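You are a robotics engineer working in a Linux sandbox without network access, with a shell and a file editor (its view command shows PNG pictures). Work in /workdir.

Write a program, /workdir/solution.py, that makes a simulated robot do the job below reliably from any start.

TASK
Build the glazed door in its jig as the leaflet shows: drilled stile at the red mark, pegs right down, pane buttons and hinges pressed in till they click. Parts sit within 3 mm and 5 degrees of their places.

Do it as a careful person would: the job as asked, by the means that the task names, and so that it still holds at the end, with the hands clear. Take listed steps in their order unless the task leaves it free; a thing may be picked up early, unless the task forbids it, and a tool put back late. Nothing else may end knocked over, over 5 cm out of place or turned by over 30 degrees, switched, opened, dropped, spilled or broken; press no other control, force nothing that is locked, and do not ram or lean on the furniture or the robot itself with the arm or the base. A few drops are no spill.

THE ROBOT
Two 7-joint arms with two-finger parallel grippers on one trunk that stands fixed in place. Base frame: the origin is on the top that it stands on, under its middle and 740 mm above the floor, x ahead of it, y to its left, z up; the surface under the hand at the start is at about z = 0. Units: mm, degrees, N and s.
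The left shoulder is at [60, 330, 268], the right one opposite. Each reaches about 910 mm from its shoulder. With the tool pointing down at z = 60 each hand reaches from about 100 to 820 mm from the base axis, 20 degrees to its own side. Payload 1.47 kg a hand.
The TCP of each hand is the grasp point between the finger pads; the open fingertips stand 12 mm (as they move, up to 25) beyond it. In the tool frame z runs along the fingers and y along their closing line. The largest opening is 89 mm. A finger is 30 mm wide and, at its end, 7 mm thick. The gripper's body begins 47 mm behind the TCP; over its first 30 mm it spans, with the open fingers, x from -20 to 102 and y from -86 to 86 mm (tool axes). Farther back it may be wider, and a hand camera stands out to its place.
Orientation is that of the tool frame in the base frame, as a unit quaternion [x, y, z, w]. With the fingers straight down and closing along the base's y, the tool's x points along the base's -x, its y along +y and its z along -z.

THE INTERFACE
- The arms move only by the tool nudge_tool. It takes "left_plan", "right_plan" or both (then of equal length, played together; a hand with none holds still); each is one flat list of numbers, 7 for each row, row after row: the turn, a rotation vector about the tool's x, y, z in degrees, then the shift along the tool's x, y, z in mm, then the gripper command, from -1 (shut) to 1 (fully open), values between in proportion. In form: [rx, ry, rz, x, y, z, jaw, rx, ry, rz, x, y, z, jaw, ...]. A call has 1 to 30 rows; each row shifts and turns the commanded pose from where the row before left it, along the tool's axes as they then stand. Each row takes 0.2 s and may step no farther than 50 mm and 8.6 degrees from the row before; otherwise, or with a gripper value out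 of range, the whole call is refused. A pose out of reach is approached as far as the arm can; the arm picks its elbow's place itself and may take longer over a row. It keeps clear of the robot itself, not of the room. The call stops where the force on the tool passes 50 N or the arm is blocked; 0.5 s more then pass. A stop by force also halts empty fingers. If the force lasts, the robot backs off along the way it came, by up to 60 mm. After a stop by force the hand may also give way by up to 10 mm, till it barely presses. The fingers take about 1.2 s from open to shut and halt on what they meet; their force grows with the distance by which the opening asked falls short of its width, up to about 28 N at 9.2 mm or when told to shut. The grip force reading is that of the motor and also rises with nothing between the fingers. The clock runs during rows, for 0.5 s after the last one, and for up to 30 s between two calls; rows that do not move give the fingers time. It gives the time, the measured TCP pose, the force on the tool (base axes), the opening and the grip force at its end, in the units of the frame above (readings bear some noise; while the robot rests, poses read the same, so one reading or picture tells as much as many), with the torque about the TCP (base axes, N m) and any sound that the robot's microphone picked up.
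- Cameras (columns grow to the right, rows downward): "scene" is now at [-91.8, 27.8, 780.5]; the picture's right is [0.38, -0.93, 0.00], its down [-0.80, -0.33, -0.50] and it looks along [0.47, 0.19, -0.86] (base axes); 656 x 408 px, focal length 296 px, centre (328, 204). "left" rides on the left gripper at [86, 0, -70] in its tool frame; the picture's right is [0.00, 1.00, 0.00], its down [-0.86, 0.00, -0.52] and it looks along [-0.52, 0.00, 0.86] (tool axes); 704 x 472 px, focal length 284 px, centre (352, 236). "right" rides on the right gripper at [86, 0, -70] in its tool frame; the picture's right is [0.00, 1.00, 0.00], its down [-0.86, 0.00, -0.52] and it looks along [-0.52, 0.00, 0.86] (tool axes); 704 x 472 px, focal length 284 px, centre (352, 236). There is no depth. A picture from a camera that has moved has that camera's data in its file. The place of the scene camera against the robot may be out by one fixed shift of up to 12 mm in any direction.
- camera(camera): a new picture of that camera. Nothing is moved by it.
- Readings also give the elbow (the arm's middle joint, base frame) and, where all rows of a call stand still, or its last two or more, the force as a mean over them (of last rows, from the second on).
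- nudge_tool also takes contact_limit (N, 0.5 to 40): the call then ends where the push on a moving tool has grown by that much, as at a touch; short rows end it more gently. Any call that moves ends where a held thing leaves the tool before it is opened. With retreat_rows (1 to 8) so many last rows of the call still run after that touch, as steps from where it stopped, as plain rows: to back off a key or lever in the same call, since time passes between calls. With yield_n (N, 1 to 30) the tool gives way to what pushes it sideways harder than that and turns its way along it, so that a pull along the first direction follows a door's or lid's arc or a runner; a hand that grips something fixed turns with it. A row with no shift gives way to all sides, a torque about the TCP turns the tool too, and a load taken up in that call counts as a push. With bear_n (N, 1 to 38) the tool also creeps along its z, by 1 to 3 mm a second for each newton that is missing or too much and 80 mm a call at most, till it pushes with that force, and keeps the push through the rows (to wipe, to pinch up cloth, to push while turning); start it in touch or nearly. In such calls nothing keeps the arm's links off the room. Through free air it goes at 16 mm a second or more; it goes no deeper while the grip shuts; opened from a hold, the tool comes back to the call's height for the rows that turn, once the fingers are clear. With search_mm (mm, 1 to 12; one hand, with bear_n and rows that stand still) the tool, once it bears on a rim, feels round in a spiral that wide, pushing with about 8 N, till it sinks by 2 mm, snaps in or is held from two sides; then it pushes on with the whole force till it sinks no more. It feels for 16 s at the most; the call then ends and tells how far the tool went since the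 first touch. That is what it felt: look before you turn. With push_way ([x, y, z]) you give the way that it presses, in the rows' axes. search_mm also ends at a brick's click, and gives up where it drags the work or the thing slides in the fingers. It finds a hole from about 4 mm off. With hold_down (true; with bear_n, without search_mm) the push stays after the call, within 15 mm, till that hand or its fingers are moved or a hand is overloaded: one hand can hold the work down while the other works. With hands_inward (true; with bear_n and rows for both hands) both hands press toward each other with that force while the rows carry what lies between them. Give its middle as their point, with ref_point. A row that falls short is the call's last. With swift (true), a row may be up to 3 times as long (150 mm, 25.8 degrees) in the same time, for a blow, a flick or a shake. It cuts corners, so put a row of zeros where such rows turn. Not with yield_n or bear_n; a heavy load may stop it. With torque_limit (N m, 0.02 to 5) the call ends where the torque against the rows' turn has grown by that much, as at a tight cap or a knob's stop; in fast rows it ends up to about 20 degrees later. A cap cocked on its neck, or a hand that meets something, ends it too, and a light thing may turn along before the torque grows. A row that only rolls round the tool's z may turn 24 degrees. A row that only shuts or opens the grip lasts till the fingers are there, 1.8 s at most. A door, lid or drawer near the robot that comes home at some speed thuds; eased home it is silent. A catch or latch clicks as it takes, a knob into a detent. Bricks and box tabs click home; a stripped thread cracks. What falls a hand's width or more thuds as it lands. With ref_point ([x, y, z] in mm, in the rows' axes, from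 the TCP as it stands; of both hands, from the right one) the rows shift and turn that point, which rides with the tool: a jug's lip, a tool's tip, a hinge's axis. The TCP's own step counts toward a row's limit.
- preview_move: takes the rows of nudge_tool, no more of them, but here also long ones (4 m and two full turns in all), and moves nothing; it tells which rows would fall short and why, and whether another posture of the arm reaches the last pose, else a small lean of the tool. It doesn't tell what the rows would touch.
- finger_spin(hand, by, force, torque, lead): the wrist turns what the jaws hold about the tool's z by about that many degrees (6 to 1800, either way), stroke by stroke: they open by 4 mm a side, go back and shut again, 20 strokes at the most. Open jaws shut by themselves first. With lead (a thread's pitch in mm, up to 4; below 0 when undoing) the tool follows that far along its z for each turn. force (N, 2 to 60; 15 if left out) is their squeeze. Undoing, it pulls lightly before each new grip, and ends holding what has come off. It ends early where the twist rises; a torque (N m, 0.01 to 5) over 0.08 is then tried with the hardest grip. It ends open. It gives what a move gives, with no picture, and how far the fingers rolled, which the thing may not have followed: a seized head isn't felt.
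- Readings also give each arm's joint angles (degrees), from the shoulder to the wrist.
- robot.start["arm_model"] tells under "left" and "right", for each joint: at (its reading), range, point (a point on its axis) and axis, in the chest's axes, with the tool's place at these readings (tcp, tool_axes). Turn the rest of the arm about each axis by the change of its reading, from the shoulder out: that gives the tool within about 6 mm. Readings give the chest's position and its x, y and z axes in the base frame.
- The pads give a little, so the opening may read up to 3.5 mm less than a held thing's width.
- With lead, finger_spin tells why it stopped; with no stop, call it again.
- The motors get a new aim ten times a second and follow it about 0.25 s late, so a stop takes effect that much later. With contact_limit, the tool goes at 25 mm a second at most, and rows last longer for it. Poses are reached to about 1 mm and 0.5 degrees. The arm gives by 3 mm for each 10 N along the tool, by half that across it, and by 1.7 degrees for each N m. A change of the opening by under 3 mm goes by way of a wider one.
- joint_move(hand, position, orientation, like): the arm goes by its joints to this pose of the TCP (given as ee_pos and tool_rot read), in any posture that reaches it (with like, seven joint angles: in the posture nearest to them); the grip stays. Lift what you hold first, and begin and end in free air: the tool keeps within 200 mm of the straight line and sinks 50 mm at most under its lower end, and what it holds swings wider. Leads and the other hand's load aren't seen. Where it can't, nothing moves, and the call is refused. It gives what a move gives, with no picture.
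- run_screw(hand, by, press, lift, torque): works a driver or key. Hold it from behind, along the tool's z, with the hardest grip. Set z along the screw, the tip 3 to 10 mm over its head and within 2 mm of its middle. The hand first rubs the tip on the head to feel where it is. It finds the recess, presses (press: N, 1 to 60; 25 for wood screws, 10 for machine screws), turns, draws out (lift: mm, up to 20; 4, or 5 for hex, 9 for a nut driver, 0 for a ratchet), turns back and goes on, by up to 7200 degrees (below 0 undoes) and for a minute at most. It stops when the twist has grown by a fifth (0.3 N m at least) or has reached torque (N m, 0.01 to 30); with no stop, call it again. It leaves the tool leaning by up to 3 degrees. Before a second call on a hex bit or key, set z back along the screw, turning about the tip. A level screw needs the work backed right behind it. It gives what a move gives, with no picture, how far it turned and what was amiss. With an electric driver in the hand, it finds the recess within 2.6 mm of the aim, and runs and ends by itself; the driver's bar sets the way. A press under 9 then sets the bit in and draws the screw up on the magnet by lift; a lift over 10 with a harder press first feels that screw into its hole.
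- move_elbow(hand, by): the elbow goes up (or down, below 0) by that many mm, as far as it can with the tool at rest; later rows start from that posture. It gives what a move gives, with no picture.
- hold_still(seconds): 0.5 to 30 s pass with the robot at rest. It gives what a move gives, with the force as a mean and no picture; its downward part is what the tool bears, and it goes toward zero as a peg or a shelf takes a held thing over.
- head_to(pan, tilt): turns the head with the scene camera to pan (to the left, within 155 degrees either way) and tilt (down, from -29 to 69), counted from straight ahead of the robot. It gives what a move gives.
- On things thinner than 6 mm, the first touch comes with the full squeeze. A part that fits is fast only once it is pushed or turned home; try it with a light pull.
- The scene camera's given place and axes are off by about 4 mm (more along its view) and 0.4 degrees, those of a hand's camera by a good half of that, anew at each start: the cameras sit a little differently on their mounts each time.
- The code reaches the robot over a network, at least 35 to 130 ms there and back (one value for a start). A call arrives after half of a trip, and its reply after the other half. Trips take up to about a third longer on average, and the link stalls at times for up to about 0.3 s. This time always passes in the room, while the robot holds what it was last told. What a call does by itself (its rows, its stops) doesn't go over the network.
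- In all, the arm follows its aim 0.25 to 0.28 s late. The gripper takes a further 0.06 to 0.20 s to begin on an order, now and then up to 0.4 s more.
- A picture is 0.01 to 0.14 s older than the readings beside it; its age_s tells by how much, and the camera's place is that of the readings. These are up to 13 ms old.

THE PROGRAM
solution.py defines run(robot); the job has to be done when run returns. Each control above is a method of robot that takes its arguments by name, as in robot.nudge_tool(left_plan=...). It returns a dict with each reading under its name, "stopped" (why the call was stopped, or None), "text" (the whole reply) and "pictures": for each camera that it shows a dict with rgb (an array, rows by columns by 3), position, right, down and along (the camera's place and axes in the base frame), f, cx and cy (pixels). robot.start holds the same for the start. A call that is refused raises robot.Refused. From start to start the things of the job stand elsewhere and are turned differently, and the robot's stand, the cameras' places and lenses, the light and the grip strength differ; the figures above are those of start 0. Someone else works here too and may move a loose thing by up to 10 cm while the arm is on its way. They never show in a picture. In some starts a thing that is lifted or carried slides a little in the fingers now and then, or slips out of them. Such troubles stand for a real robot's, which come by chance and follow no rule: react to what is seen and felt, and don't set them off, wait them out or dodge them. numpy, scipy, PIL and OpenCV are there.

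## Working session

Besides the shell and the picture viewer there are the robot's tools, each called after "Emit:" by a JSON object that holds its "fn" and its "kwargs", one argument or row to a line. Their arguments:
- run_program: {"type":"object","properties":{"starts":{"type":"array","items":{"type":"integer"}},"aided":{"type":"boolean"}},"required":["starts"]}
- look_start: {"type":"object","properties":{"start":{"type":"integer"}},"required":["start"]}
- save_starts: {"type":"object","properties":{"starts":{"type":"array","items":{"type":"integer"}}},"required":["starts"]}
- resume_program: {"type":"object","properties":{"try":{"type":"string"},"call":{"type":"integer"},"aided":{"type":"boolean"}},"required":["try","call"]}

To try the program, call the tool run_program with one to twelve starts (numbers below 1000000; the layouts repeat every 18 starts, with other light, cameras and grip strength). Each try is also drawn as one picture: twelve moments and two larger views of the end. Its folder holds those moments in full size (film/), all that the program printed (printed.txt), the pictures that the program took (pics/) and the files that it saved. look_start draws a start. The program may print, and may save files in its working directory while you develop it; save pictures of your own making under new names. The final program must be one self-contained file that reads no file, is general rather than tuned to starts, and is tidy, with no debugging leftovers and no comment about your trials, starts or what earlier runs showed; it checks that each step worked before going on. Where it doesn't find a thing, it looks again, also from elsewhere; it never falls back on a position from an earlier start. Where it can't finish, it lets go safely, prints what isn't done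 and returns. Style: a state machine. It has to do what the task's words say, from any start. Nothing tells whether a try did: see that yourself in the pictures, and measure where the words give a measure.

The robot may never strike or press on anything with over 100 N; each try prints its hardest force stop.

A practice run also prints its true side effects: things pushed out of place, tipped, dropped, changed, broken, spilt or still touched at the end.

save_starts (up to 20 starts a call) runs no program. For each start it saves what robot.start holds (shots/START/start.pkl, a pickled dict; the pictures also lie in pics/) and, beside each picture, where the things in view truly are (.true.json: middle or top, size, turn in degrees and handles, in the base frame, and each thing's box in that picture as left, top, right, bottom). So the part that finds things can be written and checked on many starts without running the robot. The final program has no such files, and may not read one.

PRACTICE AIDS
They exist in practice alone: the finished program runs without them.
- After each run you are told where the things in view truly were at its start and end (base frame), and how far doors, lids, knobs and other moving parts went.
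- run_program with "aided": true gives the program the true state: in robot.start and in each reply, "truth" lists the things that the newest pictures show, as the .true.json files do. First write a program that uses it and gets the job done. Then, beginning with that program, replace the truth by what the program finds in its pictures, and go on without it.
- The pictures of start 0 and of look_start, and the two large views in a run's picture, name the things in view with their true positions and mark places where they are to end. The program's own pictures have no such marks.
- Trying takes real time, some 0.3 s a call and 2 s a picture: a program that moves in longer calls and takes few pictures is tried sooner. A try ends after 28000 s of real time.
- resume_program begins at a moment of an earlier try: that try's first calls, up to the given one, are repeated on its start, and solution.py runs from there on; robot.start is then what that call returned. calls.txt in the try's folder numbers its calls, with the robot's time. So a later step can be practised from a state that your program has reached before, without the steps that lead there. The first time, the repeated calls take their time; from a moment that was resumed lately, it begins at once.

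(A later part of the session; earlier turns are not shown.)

```bash
cd /workdir && cat src/h_job.py src/g_planning.py
```

```text
from g_planning import *
# --------------------------------------------------------------------------- the job

STEADY_HOLD = (1, 0.3, 0.5, 0.3, 0.8, 0.3)
UPRIGHT_HOLD = (0.3, 0.3, 0.7, 0, 0, 0)
SLIPPED_HOLD = (6, 0.3, 5, 0.3, 10, 0.3)
DOWN_WITHIN = 1.3
TRIES_FOR_A_PART = 16
TRIES_WITH_ONE_GRIP = 3


def wiggle(size, yaw):
    """A level path that goes to and fro along the door's sides and its diagonals."""
    spokes = [(1, 0), (0, 1), (0.8, 0.8), (0.8, -0.8)]
    path = [np.multiply(spoke, part) for spoke in spokes for part in (1, 1, 0, -1, -1, 0)] + [(0, 0)] * 4
    return size * np.array(path) @ rz(yaw)[:2, :2].T


class Job:
    """The state machine: each state is a method that returns the next one."""

    def __init__(self, robot):
        self.cell = Cell(robot)
        self.plan, self.gripped, self.held, self.seat = None, None, None, None
        self.failed, self.tries, self.misses, self.clicks, self.last_seen = [], 0, 0, 0, None

    def work(self, state):
        while state:
            try:
                state = state()
            except (Trouble, self.cell.robot.Refused) as trouble:
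                print(f"{state.__name__}: {trouble}")
                self.tries += 1
                if state in (self.give_up, self.finish):
                    return
                state = self.recover if self.tries < TRIES_FOR_A_PART else self.give_up

    def open_goals(self):
        filled = [id(part.goal) for part in self.cell.parts]
        return [(kind, goal) for kind in STEPS for goal in kind.goals if id(goal) not in filled]

    def forget(self, part):
        if part in self.cell.parts:
            self.cell.parts.remove(part)
        self.plan, self.last_seen = None, part.middle

    def load(self):
        """Points on the held part and the fingers, in the tool frame."""
        return np.vstack([apply(self.held, self.plan.part.kind.shape.points[::3]),
                          finger_points(self.plan.arm.opening)])

    def lift(self):
        """Raise the held part just clear of everything, first drawing it away from anything tall."""
        arm, cell, load = self.plan.arm, self.cell, self.load()
        terrain, low = Terrain(cell.things(self.plan.part), 12), Space(arm, cell.low_things(self.plan.part))
        for distance, yaw in itertools.product(range(0, 130, 10), ALL_ROUND):
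            tool = pose(rz(yaw) @ (distance, 0, 3)) @ arm.aim
            height = cell.lifts(tool[None], load, terrain)[0]
            if height < HIGHEST_LIFT and (not distance or low.distances(apply(tool, load), 5).min() > 0):
                return arm.slide(raised(arm.aim, 3), tool, raised(tool, max(height, 0)), pace=8, rest=1)
        return arm.slide(raised(arm.aim, LYING_HEIGHT + HEADROOM), contact_limit=10)

    # ----- measurements

    def jig_views(self):
        """Views that may show the jig: first those at hand, then from the turning head."""
        robot = self.cell.robot
        yield [arm.view_of(robot.start["pictures"][arm.side]) for arm in self.cell.arms]
        yield [arm.look() for arm in self.cell.arms]
        for tilt, pan in itertools.product((62, 45), (0, -35, 35, -70, 70)):
            robot.head_to(pan=pan, tilt=tilt)
            yield [View(robot.camera(camera="scene")["pictures"]["scene"])]

    def sight_part(self):
        """Look at the part that is about to be picked up; gives how far it is from where it was."""
        part, search = self.plan.part, self.cell.search(self.plan.arm)
        evidence = search.evidence(part.kind, [other for other in self.cell.parts if other is not part])
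        guesses = [part.pose @ pose((x, 0, 0), rz(yaw))
                   for x in (0, -4, 4) for yaw in (0, 180)[:1 + (len(part.kind.twins) == 1)]]
        sightings = [search.judge(part.kind, guess, evidence, 0.3, 0.45) for guess in guesses]
        seen = max(filter(None, sightings), key=lambda sighting: sighting.worth, default=None)
        if seen is None:
            dbg(search.view, [part])
            raise Trouble(f"the {part.kind.name} isn't where it was")
        log('sight', P(inverse(part.pose) @ seen.pose), round(float(seen.worth), 2))
        part.pose = pose(seen.pose[:3, 3], part.pose[:3, :3]) if part.kind.round and part.level else seen.pose
        dbg(search.view, [part])
        return max(gap(part.pose, self.plan.pick.place))

    def sight_held(self):
        """Look at how the part sits in the fingers; gives the view.

        The camera sees little of a round part's tilt, so that is only doubted after it has been pushed.
        """
        plan, arm, kind = self.plan, self.plan.arm, self.plan.part.kind
        if not (arm.holds and abs(arm.opening - plan.grasp.width) < 4.5):
            raise Trouble(f"the {plan.part.kind.name} isn't in the fingers as it should be")
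        view = arm.look()

        def fit_near(x, z, tilt, freedom, spreads):
            guess = moved(pose(pads), np.array([x, 0, z, 0, tilt, 0])) @ pose(-pads) @ self.gripped
            return Fit(kind.shape, guess, views, freedom, spreads, floor=-np.inf)

        views, pads, axis = [view.from_tool()], UP * (tip_of(arm.opening) - 8), -self.gripped[::2, 2]
        if kind.round:
            fit = fit_near(0, 0, 0, UPRIGHT_HOLD, (2, 1))
            slipped = best_fit(fit_near(*(axis * slide), tilt, UPRIGHT_HOLD, (2, 1)) for slide in np.arange(-3, 8, 1.5)
                               for tilt in (range(-24, 25, 3) if self.misses else [0]))
        else:
            fit = best_fit(fit_near(x, 0, 0, STEADY_HOLD, (3, 2, 1)) for x in (0, -1.3, 1.3))
            slipped = best_fit(fit_near(x, z, tilt, SLIPPED_HOLD, (6, 3, 2, 1)) for x in (0, -4, 4, -9, 9)
                               for z, tilt in ((0, 0), (5, 0), (0, -12), (0, 12)))
        if slipped.score > fit.score + 0.08:
            log('SLID', P(slipped.pose @ inverse(self.gripped)), '%.2f %.2f' % (fit.score, slipped.score))
            fit, self.gripped = slipped, slipped.pose
        log('held', P(fit.pose @ plan.grasp.tool), '%.2f %.2f' % (fit.score, slipped.score))
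        self.held, plan.part.pose = fit.pose, view.tool @ fit.pose
        dbg(view, [plan.part])
        return view

    def seat_of(self, view):
        """Where the held part has to go, allowing for how the parts that take it really lie."""
        plan, cell = self.plan, self.cell
        hosts = [part for part in cell.parts if part.goal is not None and part.kind.tone == "wood"]
        if plan.goal is None or not len(plan.part.kind.anchors):
            return plan.put.place
        anchors, shifts = apply(plan.put.place, plan.part.kind.anchors), []
        for anchor in anchors:
            host = min(hosts, key=lambda part: part.kind.shape.distance(apply(inverse(part.pose), [anchor]))[0])
            fit = Fit(host.kind.shape, host.nominal, [view], (1, 1, 0, 0, 0, 0.3), (3, 2, 1), cell.things(host),
                      FACE - 10)
            shifts.append(apply(fit.pose @ inverse(host.nominal), anchor) - anchor)
        log('   host', *[s[:2].round(1) for s in shifts])
        arms = (anchors - anchors.mean(0)) * (1, 1, 0)
        turn = np.degrees(np.cross(arms, shifts)[:, 2].sum() / ((arms ** 2).sum() + 4000))
        return moved(plan.put.place, np.r_[np.clip(np.mean(shifts, 0)[:2], -1, 1), 0, 0, 0, turn])

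    def sight_seat(self):
        """Look at the held part and its place; gives the tool's pose with the part down."""
        self.seat = self.seat_of(self.sight_held())
        return self.tool_when_down()

    def tool_when_down(self):
        overlap = 0.0 if self.plan.goal is None else self.plan.grasp.overlap
        return raised(self.seat @ inverse(self.held), overlap)

    def entry_height(self):
        """How far above its place the held part is clear of everything."""
        plan = self.plan
        space, points = self.cell.space(plan.arm, plan.part), apply(plan.put.place, plan.part.kind.shape.points)
        return 2 + next((up for up in range(4, 50) if space.distances(points + up * UP, 5).min() > 3), 50)

    # ----- states

    def set_up(self):
        """Find the jig, gauge both hand cameras on it, and look over the bench."""
        cell = self.cell
        jig = next(filter(None, (best_fit(map(find_jig, views)) for views in self.jig_views())), None)
        if jig is None:
            return self.give_up
        cell.jig = raised(jig.pose, -jig.pose[2, 3])
        near, far = sorted(cell.arms, key=lambda arm: length(arm.shoulder - cell.jig[:3, 3]))
        cell.calibrate(near, True)
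        cell.calibrate(far, False)
        self.last_seen = apply(cell.jig, (100, 0, 0))
        cell.survey(self.last_seen, 380, [BUTTONS])
        return self.find_parts

    def find_parts(self):
        """Look for whatever is missing, however it may lie."""
        for distance in (300, 380, 240):
            self.cell.survey(self.last_seen, distance, STEPS)
        return self.choose

    def choose(self):
        """Take the next goal in the leaflet's order, a part for it, and a way to bring it there."""
        cell, self.plan = self.cell, None
        if not self.open_goals():
            return self.finish
        self.tries += 1
        kind, goal = self.open_goals()[0]
        loose = [part for part in cell.parts if part.kind is kind and part.goal is None]
        for part in sorted(loose, key=lambda part: (not part.level, gap(part.pose, cell.jig @ goal)[0])):
            doubtful = part.worth < INSPECTED and (self.failed or not part.level) and not cell.in_rack(part)
            if doubtful and not cell.inspect(part):
                self.forget(part)
                raise Trouble(f"the {kind.name} isn't where it seemed to be")
            self.plan = Planner(cell, part, goal, self.failed).best()
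            if self.plan and self.tries <= TRIES_FOR_A_PART:
                return self.approach
        return self.give_up

    def approach(self):
        """Bring the open fingers over the part, and see that it is still there."""
        plan, arm = self.plan, self.plan.arm
        plan.part.pose, self.held, self.misses = plan.pick.place, None, 0
        self.cell.take_turn(arm)
        arm.grip(plan.pick.opening)
        if not self.cell.travel(arm, plan.pick.joints, plan.pick.hover):
            raise Trouble(f"no way to the {plan.part.kind.name}")
        if self.sight_part() > 4:
            return self.choose
        tool = plan.part.pose @ plan.grasp.tool
        arm.slide(pose(24 * way_out(tool)) @ tool, pace=10, rest=2)
        return self.pick

    def pick(self):
        """Grip the part and lift it."""
        plan, arm = self.plan, self.plan.arm
        self.sight_part()
        tool = plan.part.pose @ plan.grasp.tool
        if not arm.slide(raised(tool, -0.7), pace=5, contact_limit=5) and gap(arm.pose, tool)[0] > 2.5:
            raise Trouble(f"the fingers met something beside the {plan.part.kind.name}")
        arm.grip(plan.grasp.width - 10)
        self.held = self.gripped = pose(apply(inverse(arm.pose), tool[:3, 3]) * (1, 0, 1)) @ inverse(plan.grasp.tool)
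        self.lift()
        return self.carry

    def carry(self):
        """Bring the part over its place."""
        plan, arm, cell = self.plan, self.plan.arm, self.cell
        self.sight_held()
        load, terrain = self.load(), Terrain(cell.things(plan.part), 12)
        if not cell.glide(arm, plan.put.place @ inverse(self.held), load, terrain):
            log('NOGLIDE')
            arm.slide(raised(arm.aim, 30))
            if not cell.travel(arm, plan.put.joints, plan.put.hover, plan.part, load[::3]):
                raise Trouble(f"no way to carry the {plan.part.kind.name}")
        return self.line_up

    def line_up(self):
        """Lower the part to just above its place."""
        self.plan.arm.slide(raised(self.sight_seat(), self.entry_height()), pace=8, rest=2)
        return self.insert

    def insert(self):
        """Lower the part till it touches; a pane, which the fingers can't follow in, till it is well centred."""
        plan, arm = self.plan, self.plan.arm
        tool, self.clicks = self.sight_seat(), arm.clicks
        for shift in range(4 if plan.part.kind is PANES else 1):
            if shift:
                arm.slide(raised(arm.aim, 3 + shift))
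            arm.slide(raised(tool, arm.aim[2, 3] - tool[2, 3]), raised(tool, -4), pace=2.5, contact_limit=3)
            log('short', arm.pose[:3, 3] - tool[:3, 3])
            if length((arm.pose - tool)[:2, 3]) < 0.8:
                break
        return self.let_go if plan.goal is None or plan.part.kind is PANES else self.push_home

    def push_home(self):
        """Feel the part into its place, and push it down or till it clicks."""
        plan, arm, kind = self.plan, self.plan.arm, self.plan.part.kind
        tool, clicks, yaw = self.tool_when_down(), self.clicks, yaw_of(self.seat)
        feeling = [dict(force=max(kind.snap, 10), search_mm=2 + self.misses), dict(force=4, path=wiggle(2, yaw))]
        for way in 2 * (feeling if kind.round or kind.snap else feeling[::-1]):
            if arm.holds and arm.clicks == clicks and arm.pose[2, 3] - tool[2, 3] > DOWN_WITHIN:
                arm.bear(**way)
                log('short' + 'SW'['path' in way], arm.pose[:3, 3] - tool[:3, 3])
        for force in (kind.snap, 1.4 * kind.snap):
            if force and arm.holds and arm.clicks == clicks and arm.pose[2, 3] - tool[2, 3] < 3 * DOWN_WITHIN:
                arm.bear(force)
                log('shortP', arm.pose[:3, 3] - tool[:3, 3])
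        if kind.snap:
            return self.let_go if arm.clicks > clicks else self.lift_again
        self.sight_held()
        proud = apply(inverse(self.seat) @ plan.part.pose, kind.shape.corners)[:, 2] - kind.shape.corners[:, 2]
        log('proud %.1f' % proud.max())
        down = arm.pose[2, 3] - tool[2, 3] < 2 * DOWN_WITHIN and (kind.press or proud.max() < 3.5)
        return self.let_go if down else self.lift_again

    def lift_again(self):
        """The part hasn't gone home: lift it for another try."""
        self.misses += 1
        if self.misses == TRIES_WITH_ONE_GRIP:
            raise Trouble(f"the {self.plan.part.kind.name} doesn't go into its place")
        self.lift()
        return self.line_up

    def let_go(self):
        plan, arm = self.plan, self.plan.arm
        arm.grip(plan.put.opening)
        self.held, plan.part.pose = None, self.seat
        arm.slide(pose(HOVER * way_out(arm.aim)) @ arm.aim, pace=12, rest=1)
        if plan.goal is None:
            return self.look_again
        return self.press if plan.part.kind.press else self.check

    def press(self):
        """Press on the part with shut fingers, rubbing it in if need be, and feel that it is right down."""
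        arm, part = self.plan.arm, self.plan.part
        top = apply(self.seat, UP * part.kind.shape.corners[:, 2].max())
        spot = Planner(self.cell, part, None, []).pressing(arm, top)
        arm.grip(0)
        if not (spot and self.cell.travel(arm, spot.joints, spot.hover)):
            raise Trouble(f"no way to press the {part.kind.name}")
        arm.slide(raised(spot.tool, 22), pace=10)
        arm.slide(raised(spot.tool, -4), pace=4, contact_limit=3)
        for size in (0, 2, 3.5, 5):
            log('top', arm.pose[2, 3] - spot.tool[2, 3])
            arm.bear(part.kind.press, wiggle(size, yaw_of(self.seat)) if size else STILL)
            if arm.pose[2, 3] - spot.tool[2, 3] < DOWN_WITHIN:
                break
        proud = arm.pose[2, 3] - spot.tool[2, 3]
        log('top', proud)
        arm.slide(spot.hover, pace=12)
        arm.grip(self.plan.pick.opening)
        if abs(proud) > 2 * DOWN_WITHIN:
            raise Trouble(f"the {part.kind.name} isn't right down")
        return self.check

    def check(self):
        """See that the part sits in its place."""
        plan, part = self.plan, self.plan.part
        view = plan.arm.look()
        fit = Fit(part.kind.shape, self.seat, [view], FLAT, (3, 2, 1), self.cell.things(part), BED + 1)
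        log('PLACED', part.kind.name, P(inverse(plan.put.place) @ fit.pose), '%.2f %.2f' % (fit.score, fit.share))
        dbg(view, [part])
        if fit.score < 0.35 or gap(fit.pose, plan.put.place)[0] > 2.8:
            raise Trouble(f"the {part.kind.name} doesn't sit in its place")
        part.pose, part.goal, part.nominal = fit.pose, plan.goal, plan.put.place
        self.failed, self.tries = [], 0
        return self.choose

    def recover(self):
        """After a setback: set down what is held, or back off and look for the part anew."""
        plan = self.plan
        if plan is None:
            return self.set_up if self.last_seen is None else self.find_parts
        arm = plan.arm
        self.failed.append(plan)
        if self.held is not None:
            plan.part.pose = arm.pose @ self.held
        if arm.holds and self.held is not None:
            self.lift()
            grasp = Grasp(inverse(self.held), arm.opening)
            put = Planner(self.cell, plan.part, None, []).put_aside(arm, grasp)
            self.plan = Plan(arm, plan.part, grasp, plan.pick, put, None, 0)
            return self.carry if put else self.give_up
        self.held = None
        arm.grip(max(arm.opening, plan.grasp.width + RELEASE))
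        arm.slide(raised(arm.aim, max(105 - arm.aim[2, 3], 10)), pace=8, rest=1)
        return self.look_again

    def look_again(self):
        """Look closely at where the part was last, and farther afield if it isn't there."""
        part, self.plan = self.plan.part, None
        if self.cell.in_rack(part) or not self.cell.inspect(part):
            self.forget(part)
        return self.find_parts

    def give_up(self):
        """Set down whatever is held, and tell what is left."""
        print("Not done:", ", ".join(kind.name for kind, _ in self.open_goals()))
        for arm in self.cell.arms:
            if arm.holds:
                arm.slide(raised(arm.aim, -arm.aim[2, 3]), pace=4, contact_limit=3)
                arm.grip(arm.opening + RELEASE)
                arm.slide(raised(arm.aim, HOVER))
        return self.finish if self.cell.jig is not None else None

    def finish(self):
        """Take both hands clear."""
        for arm in self.cell.arms:
            self.cell.park(arm)


def run(robot):
    job = Job(robot)
    job.work(job.set_up)
from f_cell import *
# --------------------------------------------------------------------------- choosing a grasp

HOVER = 62.0
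RELEASE = 7.0
FINGERTIPS = sorted(grasps([(0, 0, 0)], 0, (0, 10, 20), yaws=(0,)), key=lambda grasp: grasp.cost)


def way_out(tool):
    """The steepest way up that keeps a thing midway between the fingers."""
    return unit(UP - tool[2, 1] * tool[:3, 1])


class Stance:
    """How an arm holds a part in one place: the part's pose, the tool's, and the posture above."""

    def __init__(self, place, tool, joints, opening, cost):
        self.place, self.tool, self.joints, self.opening, self.cost = place, tool, joints, opening, cost

    @property
    def hover(self):
        return pose(HOVER * way_out(self.tool)) @ self.tool


def stance(space, places, grasp, slacks, overlap, near):
    """The easiest stance for a grasp on a part in any of the like poses, or None."""
    options, best = [], None
    for place in places:
        tool = place @ grasp.tool
        lean = acos(-tool[2, 2])
        if lean > 68 or abs(tool[2, 1]) > 0.8 or length(tool[:3, 3] - space.arm.shoulder) > 930:
            continue
        for slack in slacks:
            fingers = apply(tool, np.vstack([finger_points(grasp.width), finger_points(grasp.width + slack)]))
            swept = fingers + (overlap + np.array([0, 10, 25, 45]))[:, None, None] * way_out(tool)
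            room = space.distances(swept, 8).min()
            if room > 0.8:
                cost = (lean / 40) ** 2 + 3 * tool[2, 1] ** 2 + np.exp(-room / 2) + (slacks[0] - slack) / 20
                options.append((cost, place, tool, grasp.width + slack))
    for cost, place, tool, opening in sorted(options, key=lambda option: option[0]):
        if best and cost > best.cost:
            break
        low = space.posture(tool, opening, near)
        if low and (best is None or cost + low[1] < best.cost):
            option = Stance(place, tool, None, opening, cost + low[1])
            high = space.posture(option.hover, opening, low[0], 1 / 15)
            if high and np.abs(high[0] - low[0]).max() < 35:
                best, option.joints = option, high[0]
    return best


class Plan:
    """One arm takes a part with one grasp and sets it down: in the door, or without a goal on the bench."""

    def __init__(self, arm, part, grasp, pick, put, goal, cost):
        self.arm, self.part, self.grasp, self.pick, self.put = arm, part, grasp, pick, put
        self.goal, self.cost = goal, cost


class Planner:
    """Finds the ways to bring one part to one goal."""

    def __init__(self, cell, part, goal, failed):
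        self.cell, self.part, self.goal, self.failed = cell, part, goal, failed
        self.spaces = {arm: cell.space(arm, part) for arm in cell.arms}
        self.known = {}

    def stance(self, arm, grasp, place, slacks, overlap=0.0, near=None):
        key = arm, grasp, place.tobytes(), slacks
            places = [place @ twin for twin in self.part.kind.twins]
            self.known[key] = stance(self.spaces[arm], places, grasp, slacks, overlap, near)

    def between(self, start, end, goal):
        best = None
        for grasp, arm in itertools.product(self.part.kind.grasps, self.cell.arms):
            cost = grasp.cost + 0.3 * (arm in self.cell.parked) \
                + sum(0.3 + 0.5 * (plan.grasp is grasp) for plan in self.failed if plan.arm is arm)
            if (best and cost + 0.6 > best.cost) or (grasp.rough and goal is not None):
                continue
            overlap = grasp.overlap + 2 if grasp.overlap and goal is not None else 0.0
            pick = self.stance(arm, grasp, start, (18, 11, 6))
            put = pick and self.stance(arm, grasp, end, (RELEASE,), overlap, pick.joints)
            if put and (best is None or cost + pick.cost + put.cost < best.cost):
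                best = Plan(arm, self.part, grasp, pick, put, goal, cost + pick.cost + put.cost)
        return best

    def clearings(self, turn):
        """Poses for the part on free bench, those first that both arms reach with ease."""
        cell, kind = self.cell, self.part.kind
        rest = pose(-UP * (kind.shape.corners @ turn[2]).min(), turn)
        spots = [np.array([x, y, 0.0]) for x in range(120, 560, 40) for y in range(-400, 440, 40)]
        spots = [spot for spot in spots if length(spot) > 260]
        spots.sort(key=lambda spot: sum((length(spot - arm.shoulder) - 520) ** 2 for arm in cell.arms))
        for spot, yaw in itertools.product(spots, range(0, 360, 45)):
            place = pose(spot, rz(yaw)) @ rest
            outline = apply(place, kind.shape.points[::8]) * (1, 1, 0)
            if on_bench(outline, cell.jig, 70).all() and all(
                    shape.distance(apply(inverse(there), outline + 10 * UP)).min() > 35
                    for shape, there in cell.things(self.part) + [(TRAY, cell.jig)]):
                yield place

    def best(self):
        """The plan straight to the goal, or else to a clearing from which the part can go there."""
        target = self.cell.jig @ self.goal
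        best = self.between(self.part.pose, target, self.goal)
        if best is None or best.cost > 7:
            for place in itertools.islice(self.clearings(self.part.kind.rests[0]), 0, 48, 3):
                first = self.between(self.part.pose, place, None)
                second = first and self.between(place, target, self.goal)
                if second and (best is None or (first.cost + second.cost) * 0.7 < best.cost):
                    best, first.cost = first, (first.cost + second.cost) * 0.7
        return best

    def put_aside(self, arm, grasp):
        """The stance in which an arm sets the part that it holds down on a clearing, or None."""
        for turn in self.part.kind.rests:
            stances = [self.stance(arm, grasp, place, (RELEASE,), 8.0)
                       for place in itertools.islice(self.clearings(turn), 0, 72, 3)]
            if any(stances):
                return min(filter(None, stances), key=lambda found: found.cost)
        return None

    def pressing(self, arm, spot):
        """The stance in which an arm's shut fingers stand on a spot of the part, or None."""
        places = [pose(spot, rz(yaw)) for yaw in range(0, 360, 15)]
        stances = (stance(self.spaces[arm], places, grasp, (0,), 2.0, None) for grasp in FINGERTIPS)
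        return next(filter(None, stances), None)
```

```bash
cd /workdir && cat src/f_cell.py src/b_models.py
```

```text
from e_arms import *
# --------------------------------------------------------------------------- both arms at the bench

NO_LOAD = np.zeros((0, 3))
PARKED = np.array([0, -45, 0, 90, 0, 135, 0.0])
LYING_HEIGHT, HEADROOM, HIGHEST_LIFT = 18.0, 9.0, 110.0
ALL_ROUND = np.arange(0, 360, 30)
STEEP, SLANTING = (-15, 0, 15, 30), (12, 25, 0, 40)


class Cell:
    """The two arms, the jig and the parts found so far; moves the arms among them."""

    def __init__(self, robot):
        self.robot = robot
        self.arms = [Arm(robot, "left"), Arm(robot, "right")]
        self.jig, self.parts, self.parked = None, [], set()

    def other(self, arm):
        return self.arms[arm is self.arms[0]]

    def walls(self):
        return [(LEAFLET, self.jig @ LEAFLET_IN_JIG), (WALL, self.jig)]

    def screens(self):
        return self.walls() + [(TRUNK, pose())]

    def low_things(self, without=None):
        return [(JIG_BULK, self.jig)] + [(part.kind.shape, part.pose) for part in self.parts if part is not without]

    def things(self, without=None):
        return self.low_things(without) + self.screens()

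    # ----- moving

    def travel(self, arm, joints, tool=None, part=None, load=NO_LOAD):
        """Bring an arm, with the part that it carries, into a posture. False if there is no way."""
        tool = arm.forward(joints)[0][0] if tool is None else tool
        other = self.other(arm)
        space = Space(arm, self.things(part) + [other.body(other.joints, 25)])
        barred = []
        while len(barred) < 4:
            way = space.route(joints, load, barred)
            if way is None:
                break
            try:
                for posture in way:
                    leg = np.r_[arm.joints, posture]
                    arm.swing(posture, tool if posture is way[-1] else arm.forward(posture)[0][0])
                    if arm.stopped:
                        raise Trouble(f"the {arm.side} arm was stopped on its way: {arm.stopped}")
                return True
            except self.robot.Refused:
                barred.append(leg)
        return False

    def lifts(self, tools, load, terrain):
        """How far tool poses have to rise for their load to pass just over everything."""
        points = carried(tools, load)
        return (np.maximum(terrain.under(points), LYING_HEIGHT) + HEADROOM - points[..., 2]).max(1)

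    def glide(self, arm, end, load, terrain):
        """Carry a load low and slowly, so that a slip does little harm. False if there is no such way."""
        other = self.other(arm)
        space = Space(arm, self.walls() + [other.body(other.joints, 25)])
        ways = sorted(level_ways(arm.aim, end),
                      key=lambda tools: (6 + terrain.under(carried(tools, load)).mean(1)).sum())
        for tools in ways:
            lifts = self.lifts(tools, load, terrain)
            tools[:, 2, 3] += (lifts - 12 * np.maximum(np.abs(np.subtract(*np.indices([len(lifts)] * 2))) - 1, 0)).max(1)
            joints = arm.follow([*tools, end]) if lifts.max() < HIGHEST_LIFT else None
            if joints is not None and space.arm_room(joints, arm.opening).min() > 0:
                log('  predicted', joints[-2].round(), len(tools), lifts.max().round())
                reached = arm.slide(*tools, pace=30, rest=2)
                if arm.stopped:
                    raise Trouble(f"the {arm.side} arm was stopped on its way: {arm.stopped}")
                return reached
        return False

    def park(self, arm):
        """Fold an arm up above its own base."""
        if arm not in self.parked and self.travel(arm, PARKED):
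            self.parked.add(arm)

    def take_turn(self, arm):
        self.park(self.other(arm))
        self.parked.discard(arm)

    def space(self, arm, without=None):
        """The room that an arm has while the other one is parked."""
        return Space(arm, self.things(without) + [self.other(arm).body(PARKED, 30)])

    # ----- looking

    def viewpoints(self, arm, target, distance, yaws, leans):
        """Postures, cheapest first, from which the hand camera has the target above the fingers."""
        space, found = self.space(arm), []
        sight = apply(MOUNT, distance * unit(np.array([0, -0.25, 1])))
        for yaw, lean in itertools.product(yaws, leans):
            tool = pose(target, pointing(yaw, lean)) @ pose(-sight)
            posture = space.posture(tool, WIDE)
            if posture and space.distances(apply(tool, finger_points(WIDE)), 20).min() > 15 and not any(
                    shape.hides(apply(inverse(place), [target + 10 * UP]), (inverse(place) @ tool @ MOUNT)[:3, 3])
                    for shape, place in self.screens()):
                found.append((posture[1] + abs(lean - leans[0]) / 40, posture[0]))
        return sorted(found, key=lambda entry: entry[0])

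    def aim_camera(self, target, distance, arms=None, yaws=ALL_ROUND, leans=STEEP):
        """Point one of the hand cameras at the target; gives that arm, or None."""
        choices = [(cost + 0.6 * (arm in self.parked), arm, joints) for arm in arms or self.arms
                   for cost, joints in self.viewpoints(arm, target, distance, yaws, leans)[:3]]
        for _, arm, joints in sorted(choices, key=lambda choice: choice[0]):
            self.take_turn(arm)
            if self.travel(arm, joints):
                return arm
        return None

    def search(self, arm):
        """Take a picture with an arm's camera, to look for parts in it."""
        other = self.other(arm)
        return Search(arm.look(), self.jig, self.screens() + [other.body(other.joints, 0)])

    def look_at(self, target, distance, yaws=ALL_ROUND, leans=STEEP):
        arm = self.aim_camera(target, distance, None, yaws, leans)
        return arm and self.search(arm)

    def look_twice(self, target, distance):
        """Up to two searches of the same spot, from well apart."""
        first = self.look_at(target, distance, leans=SLANTING)
        second = first and self.look_at(
            target, distance, yaw_of(first.view.tool) + np.arange(-100, 101, 20), SLANTING)
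        return [search for search in (first, second or self.look_at(target, distance)) if search]

    def calibrate(self, arm, first):
        """Find how the arm's camera really sits, from pictures of the jig from all sides."""
        pictures = []
        for yaw, distance, leans in ((0, 250, STEEP), (90, 175, SLANTING), (180, 210, STEEP),
                                     (270, 175, SLANTING), (45, 320, STEEP), (315, 320, STEEP)):
            away = self.jig[:3, 3] - arm.shoulder
            yaws = atan(away[1], away[0]) + arm.mirror[0] * (yaw + np.array([25, 45, 65]))
            if len(pictures) < 4 and self.aim_camera(apply(self.jig, (0, 0, BED)), distance, [arm], yaws, leans):
                pictures.append(self.robot.camera(camera=arm.side)["pictures"][arm.side])
                arm.view_of(pictures[-1])
        pictures.append(self.robot.start["pictures"][arm.side])
        views = [View(picture, pose(arm.offset) @ reported_pose(picture) @ inverse(MOUNT))
                 for picture in pictures]
        arm.mount, jig = calibrate(views, MOUNT, self.jig, first)
        if first:
            self.jig = pose((*jig[:2, 3], 0), jig[:3, :3])

    # ----- keeping track of the parts

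    def missing(self):
        return [kind for kind in STEPS if sum(part.kind is kind for part in self.parts) < len(kind.goals)]

    def survey(self, around, distance, tumbled):
        """Look over the bench, outward from a point, until no part is missing."""
        kinds, known, sightings = self.missing(), list(self.parts), []
        grid = np.meshgrid(np.arange(BENCH[0] + 60, BENCH[1], 40), np.arange(BENCH[2] + 20, BENCH[3], 40), 10)
        unseen = apply(self.jig, np.stack(grid, -1).reshape(-1, 3))
        unseen = unseen[Space(None, self.screens()).distances(unseen) > 9]
        while len(unseen) > 3 and self.missing():
            crowds = np.exp(-(length(unseen[:, None] - unseen) / (0.45 * distance)) ** 2)
            hand = min(self.arms, key=lambda arm: arm in self.parked).shoulder
            best = (crowds @ np.exp(-length(unseen - around) / 300 - length(unseen - hand) / 500)).argmax()
            search, done = self.look_at(unseen[best], distance), crowds[best] > 0.8
            if search:
                sightings += search.find(kinds, known, tumbled)
                done |= (crowds[best] > 0.05) & np.all(
                    [search.covers(unseen + (a * 25, b * 25, 0)) for a, b in CORNERS], 0)
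            unseen = unseen[~done]
            self.adopt(known, sightings, len(unseen) <= 3)
            log('SURVEY', len(unseen), [k.name for k in self.missing()])

    def adopt(self, known, sightings, last):
        """Take the surest sightings for the parts; once all seem there, inspect the doubtful ones."""
        while True:
            self.parts = list(known)
            for part in sorted(sightings, key=lambda part: -part.worth):
                if part.kind in self.missing() and not any(new.explains(part) for new in self.parts[len(known):]):
                    self.parts.append(part)
            doubtful = [part for part in self.parts if part.worth < SURE and not self.in_rack(part)]
            if not doubtful or (self.missing() and not last):
                return
            if not self.inspect(doubtful[0]):
                sightings.remove(doubtful[0])

    def inspect(self, part):
        """Find from two close views just how a part lies. False if it isn't there."""
        return self.locate(part, self.look_twice(part.middle * (1, 1, 0.5), 180 + part.kind.shape.reach))

    def locate(self, part, searches):
        kind, others = part.kind, [other for other in self.parts if other is not part]
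        views, screens = [search.view for search in searches], self.things(part)
        terrain = Terrain(self.low_things(part))
        evidence = {search: search.evidence(kind, others) for search in searches}
        dbg(views, [part], others, self.jig)

        def worth(fit):
            if any(map(Part(kind, fit.pose).overlaps, others)) or apply(fit.pose, kind.shape.corners)[:, 2].min() < -3:
                return 0.0
            colour = np.mean([search.colour(kind, fit.pose, evidence[search])[0] for search in searches])
            return fit.score * min(1, fit.share / 0.5) + colour / 2

        guesses = [pose(depth * unit(place[:3, 3] - search.view.eye)) @ place for search in searches
                   for place in search.near(part, evidence[search], terrain) for depth in (0, -7, 7)]
        best = max((Fit(kind.shape, guess, views, FREE, (4, 2, 1), screens) for guess in guesses),
                   key=worth, default=None)
        log('INSPECT', kind.name, part.middle.round(), '%.2f' % part.worth, '->', best and (apply(best.pose, kind.shape.middle).round(1).tolist(), 'tilt %.0f %.2f %.2f' % (acos(best.pose[2, 2]), best.score, worth(best))))
        if best is None or worth(best) < 0.72:
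            return False
        if acos(best.pose[2, 2]) < 3 - kind.shape.reach / 65:
            height = best.pose[2, 3] * (best.pose[2, 3] > 1.2)
            best = Fit(kind.shape, pose((*best.pose[:2, 3], height), rz(yaw_of(best.pose))), views, FLAT,
                       (2, 1), screens)
        part.pose, part.views, part.worth = best.pose, views, INSPECTED
        return True

    def in_rack(self, part):
        return part.level and any(gap(part.pose, self.jig @ home)[0] < 2.5 for home in part.kind.homes)
from a_geometry import *
# --------------------------------------------------------------------------- the workplace
# The jig's frame has its origin on the table under the door's middle, x toward the red mark.

SIDES = (1, -1)
CORNERS = list(itertools.product(SIDES, SIDES))
BED = 12.0
FACE = BED + 18.0
RACK_X, RACK_TOP = 160.0, 14.0
RACK_HOLES = (21.0, 63.0, 105.0, 147.0)
PANE_REST = 14.0
BENCH = (-360.0, 385.0, -505.0, 800.0)


def jig_solids(tall, short):
    """The jig, with its outer and inner blocks up to the given heights."""
    solids = [box(-120, 120, -160, 160, 0, 11), box(101.5, 119.5, -90, 90, 4, 16)]
    for a, b in CORNERS:
        solids += [box(a * 100.5, a * 116, b * 100, b * 136, 4, tall),
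                   box(a * 62, a * 98, b * 140.5, b * 156, 4, tall),
                   box(a * 40.2, a * 53.5, b * 36, b * 56, 4, short)]
    return solids


RACK = box(146, 174, -165, 165, 0, RACK_TOP)
JIG = Shape(jig_solids(22.3, 17.2),
            [line for a, b in CORNERS for line in loop(circle(3.35, a * 32, b * 70), 12.3)], 3.5)
JIG_BULK = Shape(jig_solids(26, 20) + [RACK, box(-120, 120, -160, 160, 0, BED)], spacing=50)
JIG_TIMBER = Shape(jig_solids(22.3, 17.2)[1:] + [RACK], spacing=50)
LEAFLET = Shape([Prism([(193, 0), (385, 0), (385, 270), (344, 270)], -212, 212)], spacing=50)
LEAFLET_IN_JIG = pose(turn=rx(90))
TRAY = Shape([box(-130, 60, -460, -170, 0, 3)], spacing=500)
WALL = Shape([box(BENCH[1], 900, -2000, 2000, -100, 2000)], spacing=500)
TRUNK = Shape([rod(62, 0, 800)] + [rod(radius, low, high, 60, b * 330) for b in SIDES
                                   for radius, low, high in ((66, 0, 25), (50, 0, 200), (62, 200, 330))],
              spacing=50)

# --------------------------------------------------------------------------- the hand

WIDE = 89.0
MOUNT = pose((85.8, 0, -70), ry(-31.11) @ rz(90))


def tip_of(opening):
    """How far the fingertips stand beyond the TCP: the fingers swing on links."""
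    return np.sqrt(55.0 ** 2 - (opening / 2 - 9) ** 2) - 30


def hand_solids(opening):
    """What of the hand blocks its own camera, in the tool frame."""
    tip, pad = tip_of(opening), opening / 2
    solids = [box(-20, 22, -90, 90, -110, -46)]
    for b in SIDES:
        solids += [box(-15, 15, b * (pad + 0.6), b * (pad + 7), tip - 60, tip),
                   box(-15, 15, b * (pad + 0.6), b * (pad + 14), tip - 60, tip - 17),
                   box(-16, 17, b * (pad + 4), b * (pad + 22), -70, tip - 43),
                   box(-16, 17, b * (pad + 4), b * (pad + 55), -70, tip - 54)]
    return solids


def finger_points(opening):
    """Points on the lower part of the fingers, in the tool frame."""
    tip, pad = tip_of(opening), opening / 2
    section = [(0, 0), (3.5, 0), (7, 0), (0, 8), (7, 8), (0, 17), (14, 17), (0, 30), (14, 30), (22, 43)]
    return np.array([(x, b * (pad + out), tip - back)
                     for x in np.linspace(-15, 15, 7) for b in SIDES for out, back in section])


def hand_balls(opening):
    """Balls (x, y, z, radius) round the finger links, the hand and its camera, in the tool frame."""
    balls = [(0, 0, z, 46) for z in (-150, -200, -250)] + [(50, 0, -95, 28)]
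    for b in SIDES:
        balls += [(0, b * (opening / 2 + 10), tip_of(opening) - 54, 18),
                  (0, b * (opening / 2 + 24), -62, 22), (0, b * 18, -95, 42), (85, b * 22, -76, 27)]
    return np.array(balls, float)


# --------------------------------------------------------------------------- the parts


def stile_shape(drilled):
    solids = [box(-139.9, 139.9, -20, 20, 0, 8.8), box(-99.5, 99.5, -20, 12, 0, 18),
              box(-99.5, 99.5, 0, 26, 0, 13)]
    marks = []
    for a in SIDES:
        solids.append(box(a * 4.3, a * 99.5, 0, 20, 0, 18))
        marks += loop(circle(4.25, a * 120), 8.8)
        if drilled:
            marks += loop(circle(13.3, a * 62, -4, 48), 18)
    return Shape(solids, marks)


def rail_shape():
    solids = [box(-99.7, 99.7, -20, 12, 9.2, 18), box(-59.6, 59.6, -20, 20, 0, 13),
              box(-53.6, 53.6, 0, 26, 0, 13)]
    marks = []
    for a in SIDES:
        solids.append(box(a * 4.3, a * 99.7, 0, 20, 9.2, 18))
        marks += loop(circle(4.25, a * 80), 18) + loop(circle(2.85, a * 32, 13), 18)
    return Shape(solids, marks)


def long_bar_shape():
    solids = [box(-93.6, 93.6, -10, 10, 0, 8.8)]
    for a in SIDES:
        solids += [box(a * 10.3, a * 93.6, -10, 10, 0, 13), box(a * 10.3, a * 107.5, -4, 4, 13, 18)]
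    return Shape(solids, spacing=2)


def short_bar_shape():
    solids = [box(-53.6, 53.6, -10, 10, 9.2, 13), box(-67.5, 67.5, -4, 4, 13, 18)]
    return Shape(solids + [box(a * 10.3, a * 53.6, -10, 10, 0, 13) for a in SIDES], spacing=2)


def hinge_shape():
    plate = [(-12.4, -23), (-10.6, -24.9), (-1.2, -24.9), (14.5, -10.8),
             (14.5, 10.8), (-1.2, 24.9), (-10.6, 24.9), (-12.4, 23)]
    marks = [line for b in SIDES for line in loop(circle(3.6, -7, b * 19, 10), 13.2)]
    marks += [((-0.4, a[0], z + a[1]), (-0.4, b[0], z + b[1]))
              for z in (37.2, 52.2) for a, b in loop(circle(2.6, count=12), 0)]
    return Shape([Prism(plate, 11.3, 12.8), box(-0.3, 12.7, -7, 7, 12, 60.2), rod(12.9, 0, 12)],
                 marks, 1.5)


PEG = Shape([rod(3.8, 2.5, 31.5), rod(2.45, 0, 34)], spacing=1)
BUTTON = Shape([rod(2.6, 0, 9), rod(12, 8, 10), rod(6.3, 9, 20.7), rod(5.2, 9, 22)], spacing=1.5)
PANE = Shape([box(-47, 47, -27, 27, 0, 4)], spacing=2)
CUP_RIMS = Shape([box(-1, 1, -1, 1, 0, 1)],
                 [line for a in SIDES for line in loop(circle(13.3, a * 62, -4, 48), 18)])


class Grasp:
    """The tool's pose on a part, and the part's width between the fingers.

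    With an overlap, the tips meet the door that far before the part is down.
    A rough grasp only serves to move the part to a better place on the bench.
    """

    def __init__(self, tool, width, cost=0.0, overlap=0.0, rough=False):
        self.tool, self.width, self.cost, self.overlap, self.rough = tool, width, cost, overlap, rough


def grasps(spots, width, leans, corners=(13,), rolls=(0,), yaws=(0, 180), depth=0.0, cost=0.0, **options):
    """Grasps that close along the part's y with the tips at a spot, the first spot being the best.

    Fingers that lean about the closing line hold with a corner: 13 is the lower one, below 0 the upper.
    """
    leans = sorted({side * lean for lean in leans for side in SIDES})
    back = depth - tip_of(width)
    return [Grasp(pose(spot, rz(yaw) @ rx(roll) @ ry(180 + lean)) @ pose((corner * np.sign(lean), 0, back)),
                  width, cost + (abs(lean) + length(np.subtract(spot, spots[0]))) / 25, **options)
            for spot, lean, corner, roll, yaw in itertools.product(spots, leans, corners, rolls, yaws)]


def frame_grasps(*shifts):
    return grasps([(x, 3, 5.5) for x in shifts], 46, (0, 15, 30)) \
        + grasps([(x, 3, 7.5) for x in (0, 35, -35)], 46, (0, 20), rolls=(-10, 0, 10), cost=1, rough=True)


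def bar_grasps(shifts, far):
    return grasps([(x, 0, 2.7) for x in shifts], 20, (0, 15, 30, 45)) \
        + grasps([(x, 0, 7.2) for x in far], 20, (0, 15, 30), rolls=(-14, 0, 14), cost=1, rough=True)


def peg_grasps():
    return grasps([(0, 0, 13)], 8, (0, 20), yaws=(0,), overlap=6.5) \
        + grasps([(0, 0, 21)], 8, (0, 20), yaws=(0,), cost=1) \
        + grasps([(0, 0, 26)], 8, (35, 45), (-11,), yaws=(0,), cost=1, overlap=10)


def button_grasps():
    return grasps([(x, 0, 11) for x in (0, 7, -7)], 12.6, (0,), yaws=(0,)) \
        + grasps([(x, 0, 12.3) for x in (0, 4, -4)], 12.6, (15, 30, 45), yaws=(0,)) \
        + grasps([(0, 0, 9)], 24, (64, 75, 90, 110, 124), (-9, -5, 5, 9), yaws=(0,), depth=3, rough=True)


def hinge_grasps():
    return grasps([(6.2, 0, 36)], 14, (0, 20, 40), (6,)) + grasps([(6.2, 0, 38)], 14, (45, 60), (-10,), cost=1)


class Kind:
    """A sort of part: its looks, where the door needs it, and how it can lie and be held.

    anchors are its points that other parts take up, homes its places in the rack, tumbles the ways
    it may lie other than upright. It clicks home under the force snap, or is pressed down with
    the force press once it has been let go.
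    """

    def __init__(self, name, shape, tone, goals, holds, symmetry=1, tumbles=(), homes=(), anchors=(),
                 snap=0, press=0):
        self.name, self.shape, self.tone, self.anchors = name, shape, tone, anchors
        self.snap, self.press = snap, press
        self.goals = [pose(place, rz(yaw)) for *place, yaw in goals]
        self.grasps = sorted(holds, key=lambda grasp: grasp.cost)
        self.twins = [pose(turn=rz(360 * k / symmetry)) for k in range(symmetry)]
        self.round = symmetry > 2
        self.core = (shape.points[::5] + shape.middle) / 2
        self.tumbles, self.homes = list(tumbles), [pose(place) for place in homes]
        self.rests = [tumbles[0], rx(50)] if self.round else [np.eye(3)]


ROLLED = (rx(90), rx(-90), rx(180))
DRILLED_STILE = Kind("drilled stile", stile_shape(True), "wood", [(80, 0, BED, 90)],
                     frame_grasps(0, 15, -15), tumbles=ROLLED)
PLAIN_STILE = Kind("plain stile", stile_shape(False), "wood", [(-80, 0, BED, -90)],
                   frame_grasps(0, 15, -15), tumbles=ROLLED)
RAILS = Kind("rail", rail_shape(), "wood", [(0, 120, BED, 180), (0, -120, BED, 0)],
             frame_grasps(0, 15, -15, 30, -30), tumbles=ROLLED, anchors=[(80, 0, 5), (-80, 0, 5)])
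PEGS = Kind("peg", PEG, "brown", [(a * 80, b * 120, BED, 0) for a, b in CORNERS], peg_grasps(), 24,
            [rx(90)], [(RACK_X, y, 4) for y in RACK_HOLES], anchors=[(0, 0, 14)], press=16)
LONG_BAR = Kind("long bar", long_bar_shape(), "wood", [(0, 0, BED, 90)], bar_grasps((0, 25), (30, 55, 80)), 2,
                ROLLED, anchors=[(104, 0, 8), (-104, 0, 8)])
SHORT_BAR = Kind("short bar", short_bar_shape(), "wood", [(0, 0, BED, 0)], bar_grasps((32, 43, 21), (25, 45)), 2,
                 ROLLED, anchors=[(64, 0, 8), (0, 0, 5), (-64, 0, 8)])
PANES = Kind("pane", PANE, "glass", [(a * 32, b * 52, BED + 13, 90) for a, b in CORNERS],
             grasps([(0, 0, 1.2)], 54, (0, 8, 16, 28), overlap=3.8), 2,
             anchors=[(47, 0, -3), (-47, 0, -3), (0, 27, -3), (0, -27, -3)], press=4)
BUTTONS = Kind("pane button", BUTTON, "pale", [(a * 32, b * 107, FACE - 8, 0) for a, b in CORNERS],
               button_grasps(), 24, [rx(tilt) for tilt in (62, 40, 90, 116, 180)],
               [(RACK_X, -y, RACK_TOP - 8) for y in RACK_HOLES], anchors=[(0, 0, 4)], snap=20)
HINGES = Kind("hinge", hinge_shape(), "pale", [(83.6, b * 62, FACE - 12, 0) for b in SIDES], hinge_grasps(),
              tumbles=[ry(90), ry(-105), rx(110), rx(-110)], anchors=[(0, 0, 4)], snap=25)
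STEPS = (DRILLED_STILE, PLAIN_STILE, RAILS, PEGS, LONG_BAR, SHORT_BAR, PANES, BUTTONS, HINGES)
SURE, INSPECTED = 1.75, 3.0


class Part:
    """A part that has been seen, with its goal and its nominal pose there once it is built in."""

    def __init__(self, kind, place, worth=0.0, views=()):
        self.kind, self.pose, self.goal, self.nominal = kind, place, None, None
        self.worth, self.views = worth, list(views)

    @property
    def middle(self):
        return apply(self.pose, self.kind.shape.middle)

    @property
    def level(self):
        return self.pose[2, 2] > 0.9995

    def overlaps(self, other):
        """Whether both would fill the same room."""
        core = apply(inverse(other.pose) @ self.pose, self.kind.core)
        return (other.kind.shape.distance(core) < -0.5).mean() > 0.15 + 0.5 * (other.kind is not self.kind)

    def explains(self, other):
        """Whether what was taken for the other part is really this one."""
        eye, into = other.views[-1].eye, inverse(self.pose)
        core = apply(other.pose, other.kind.core)
        return self.kind.shape.hides(apply(into, core + 30 * unit(core - eye)), apply(into, eye), 1).mean() > 0.5
```

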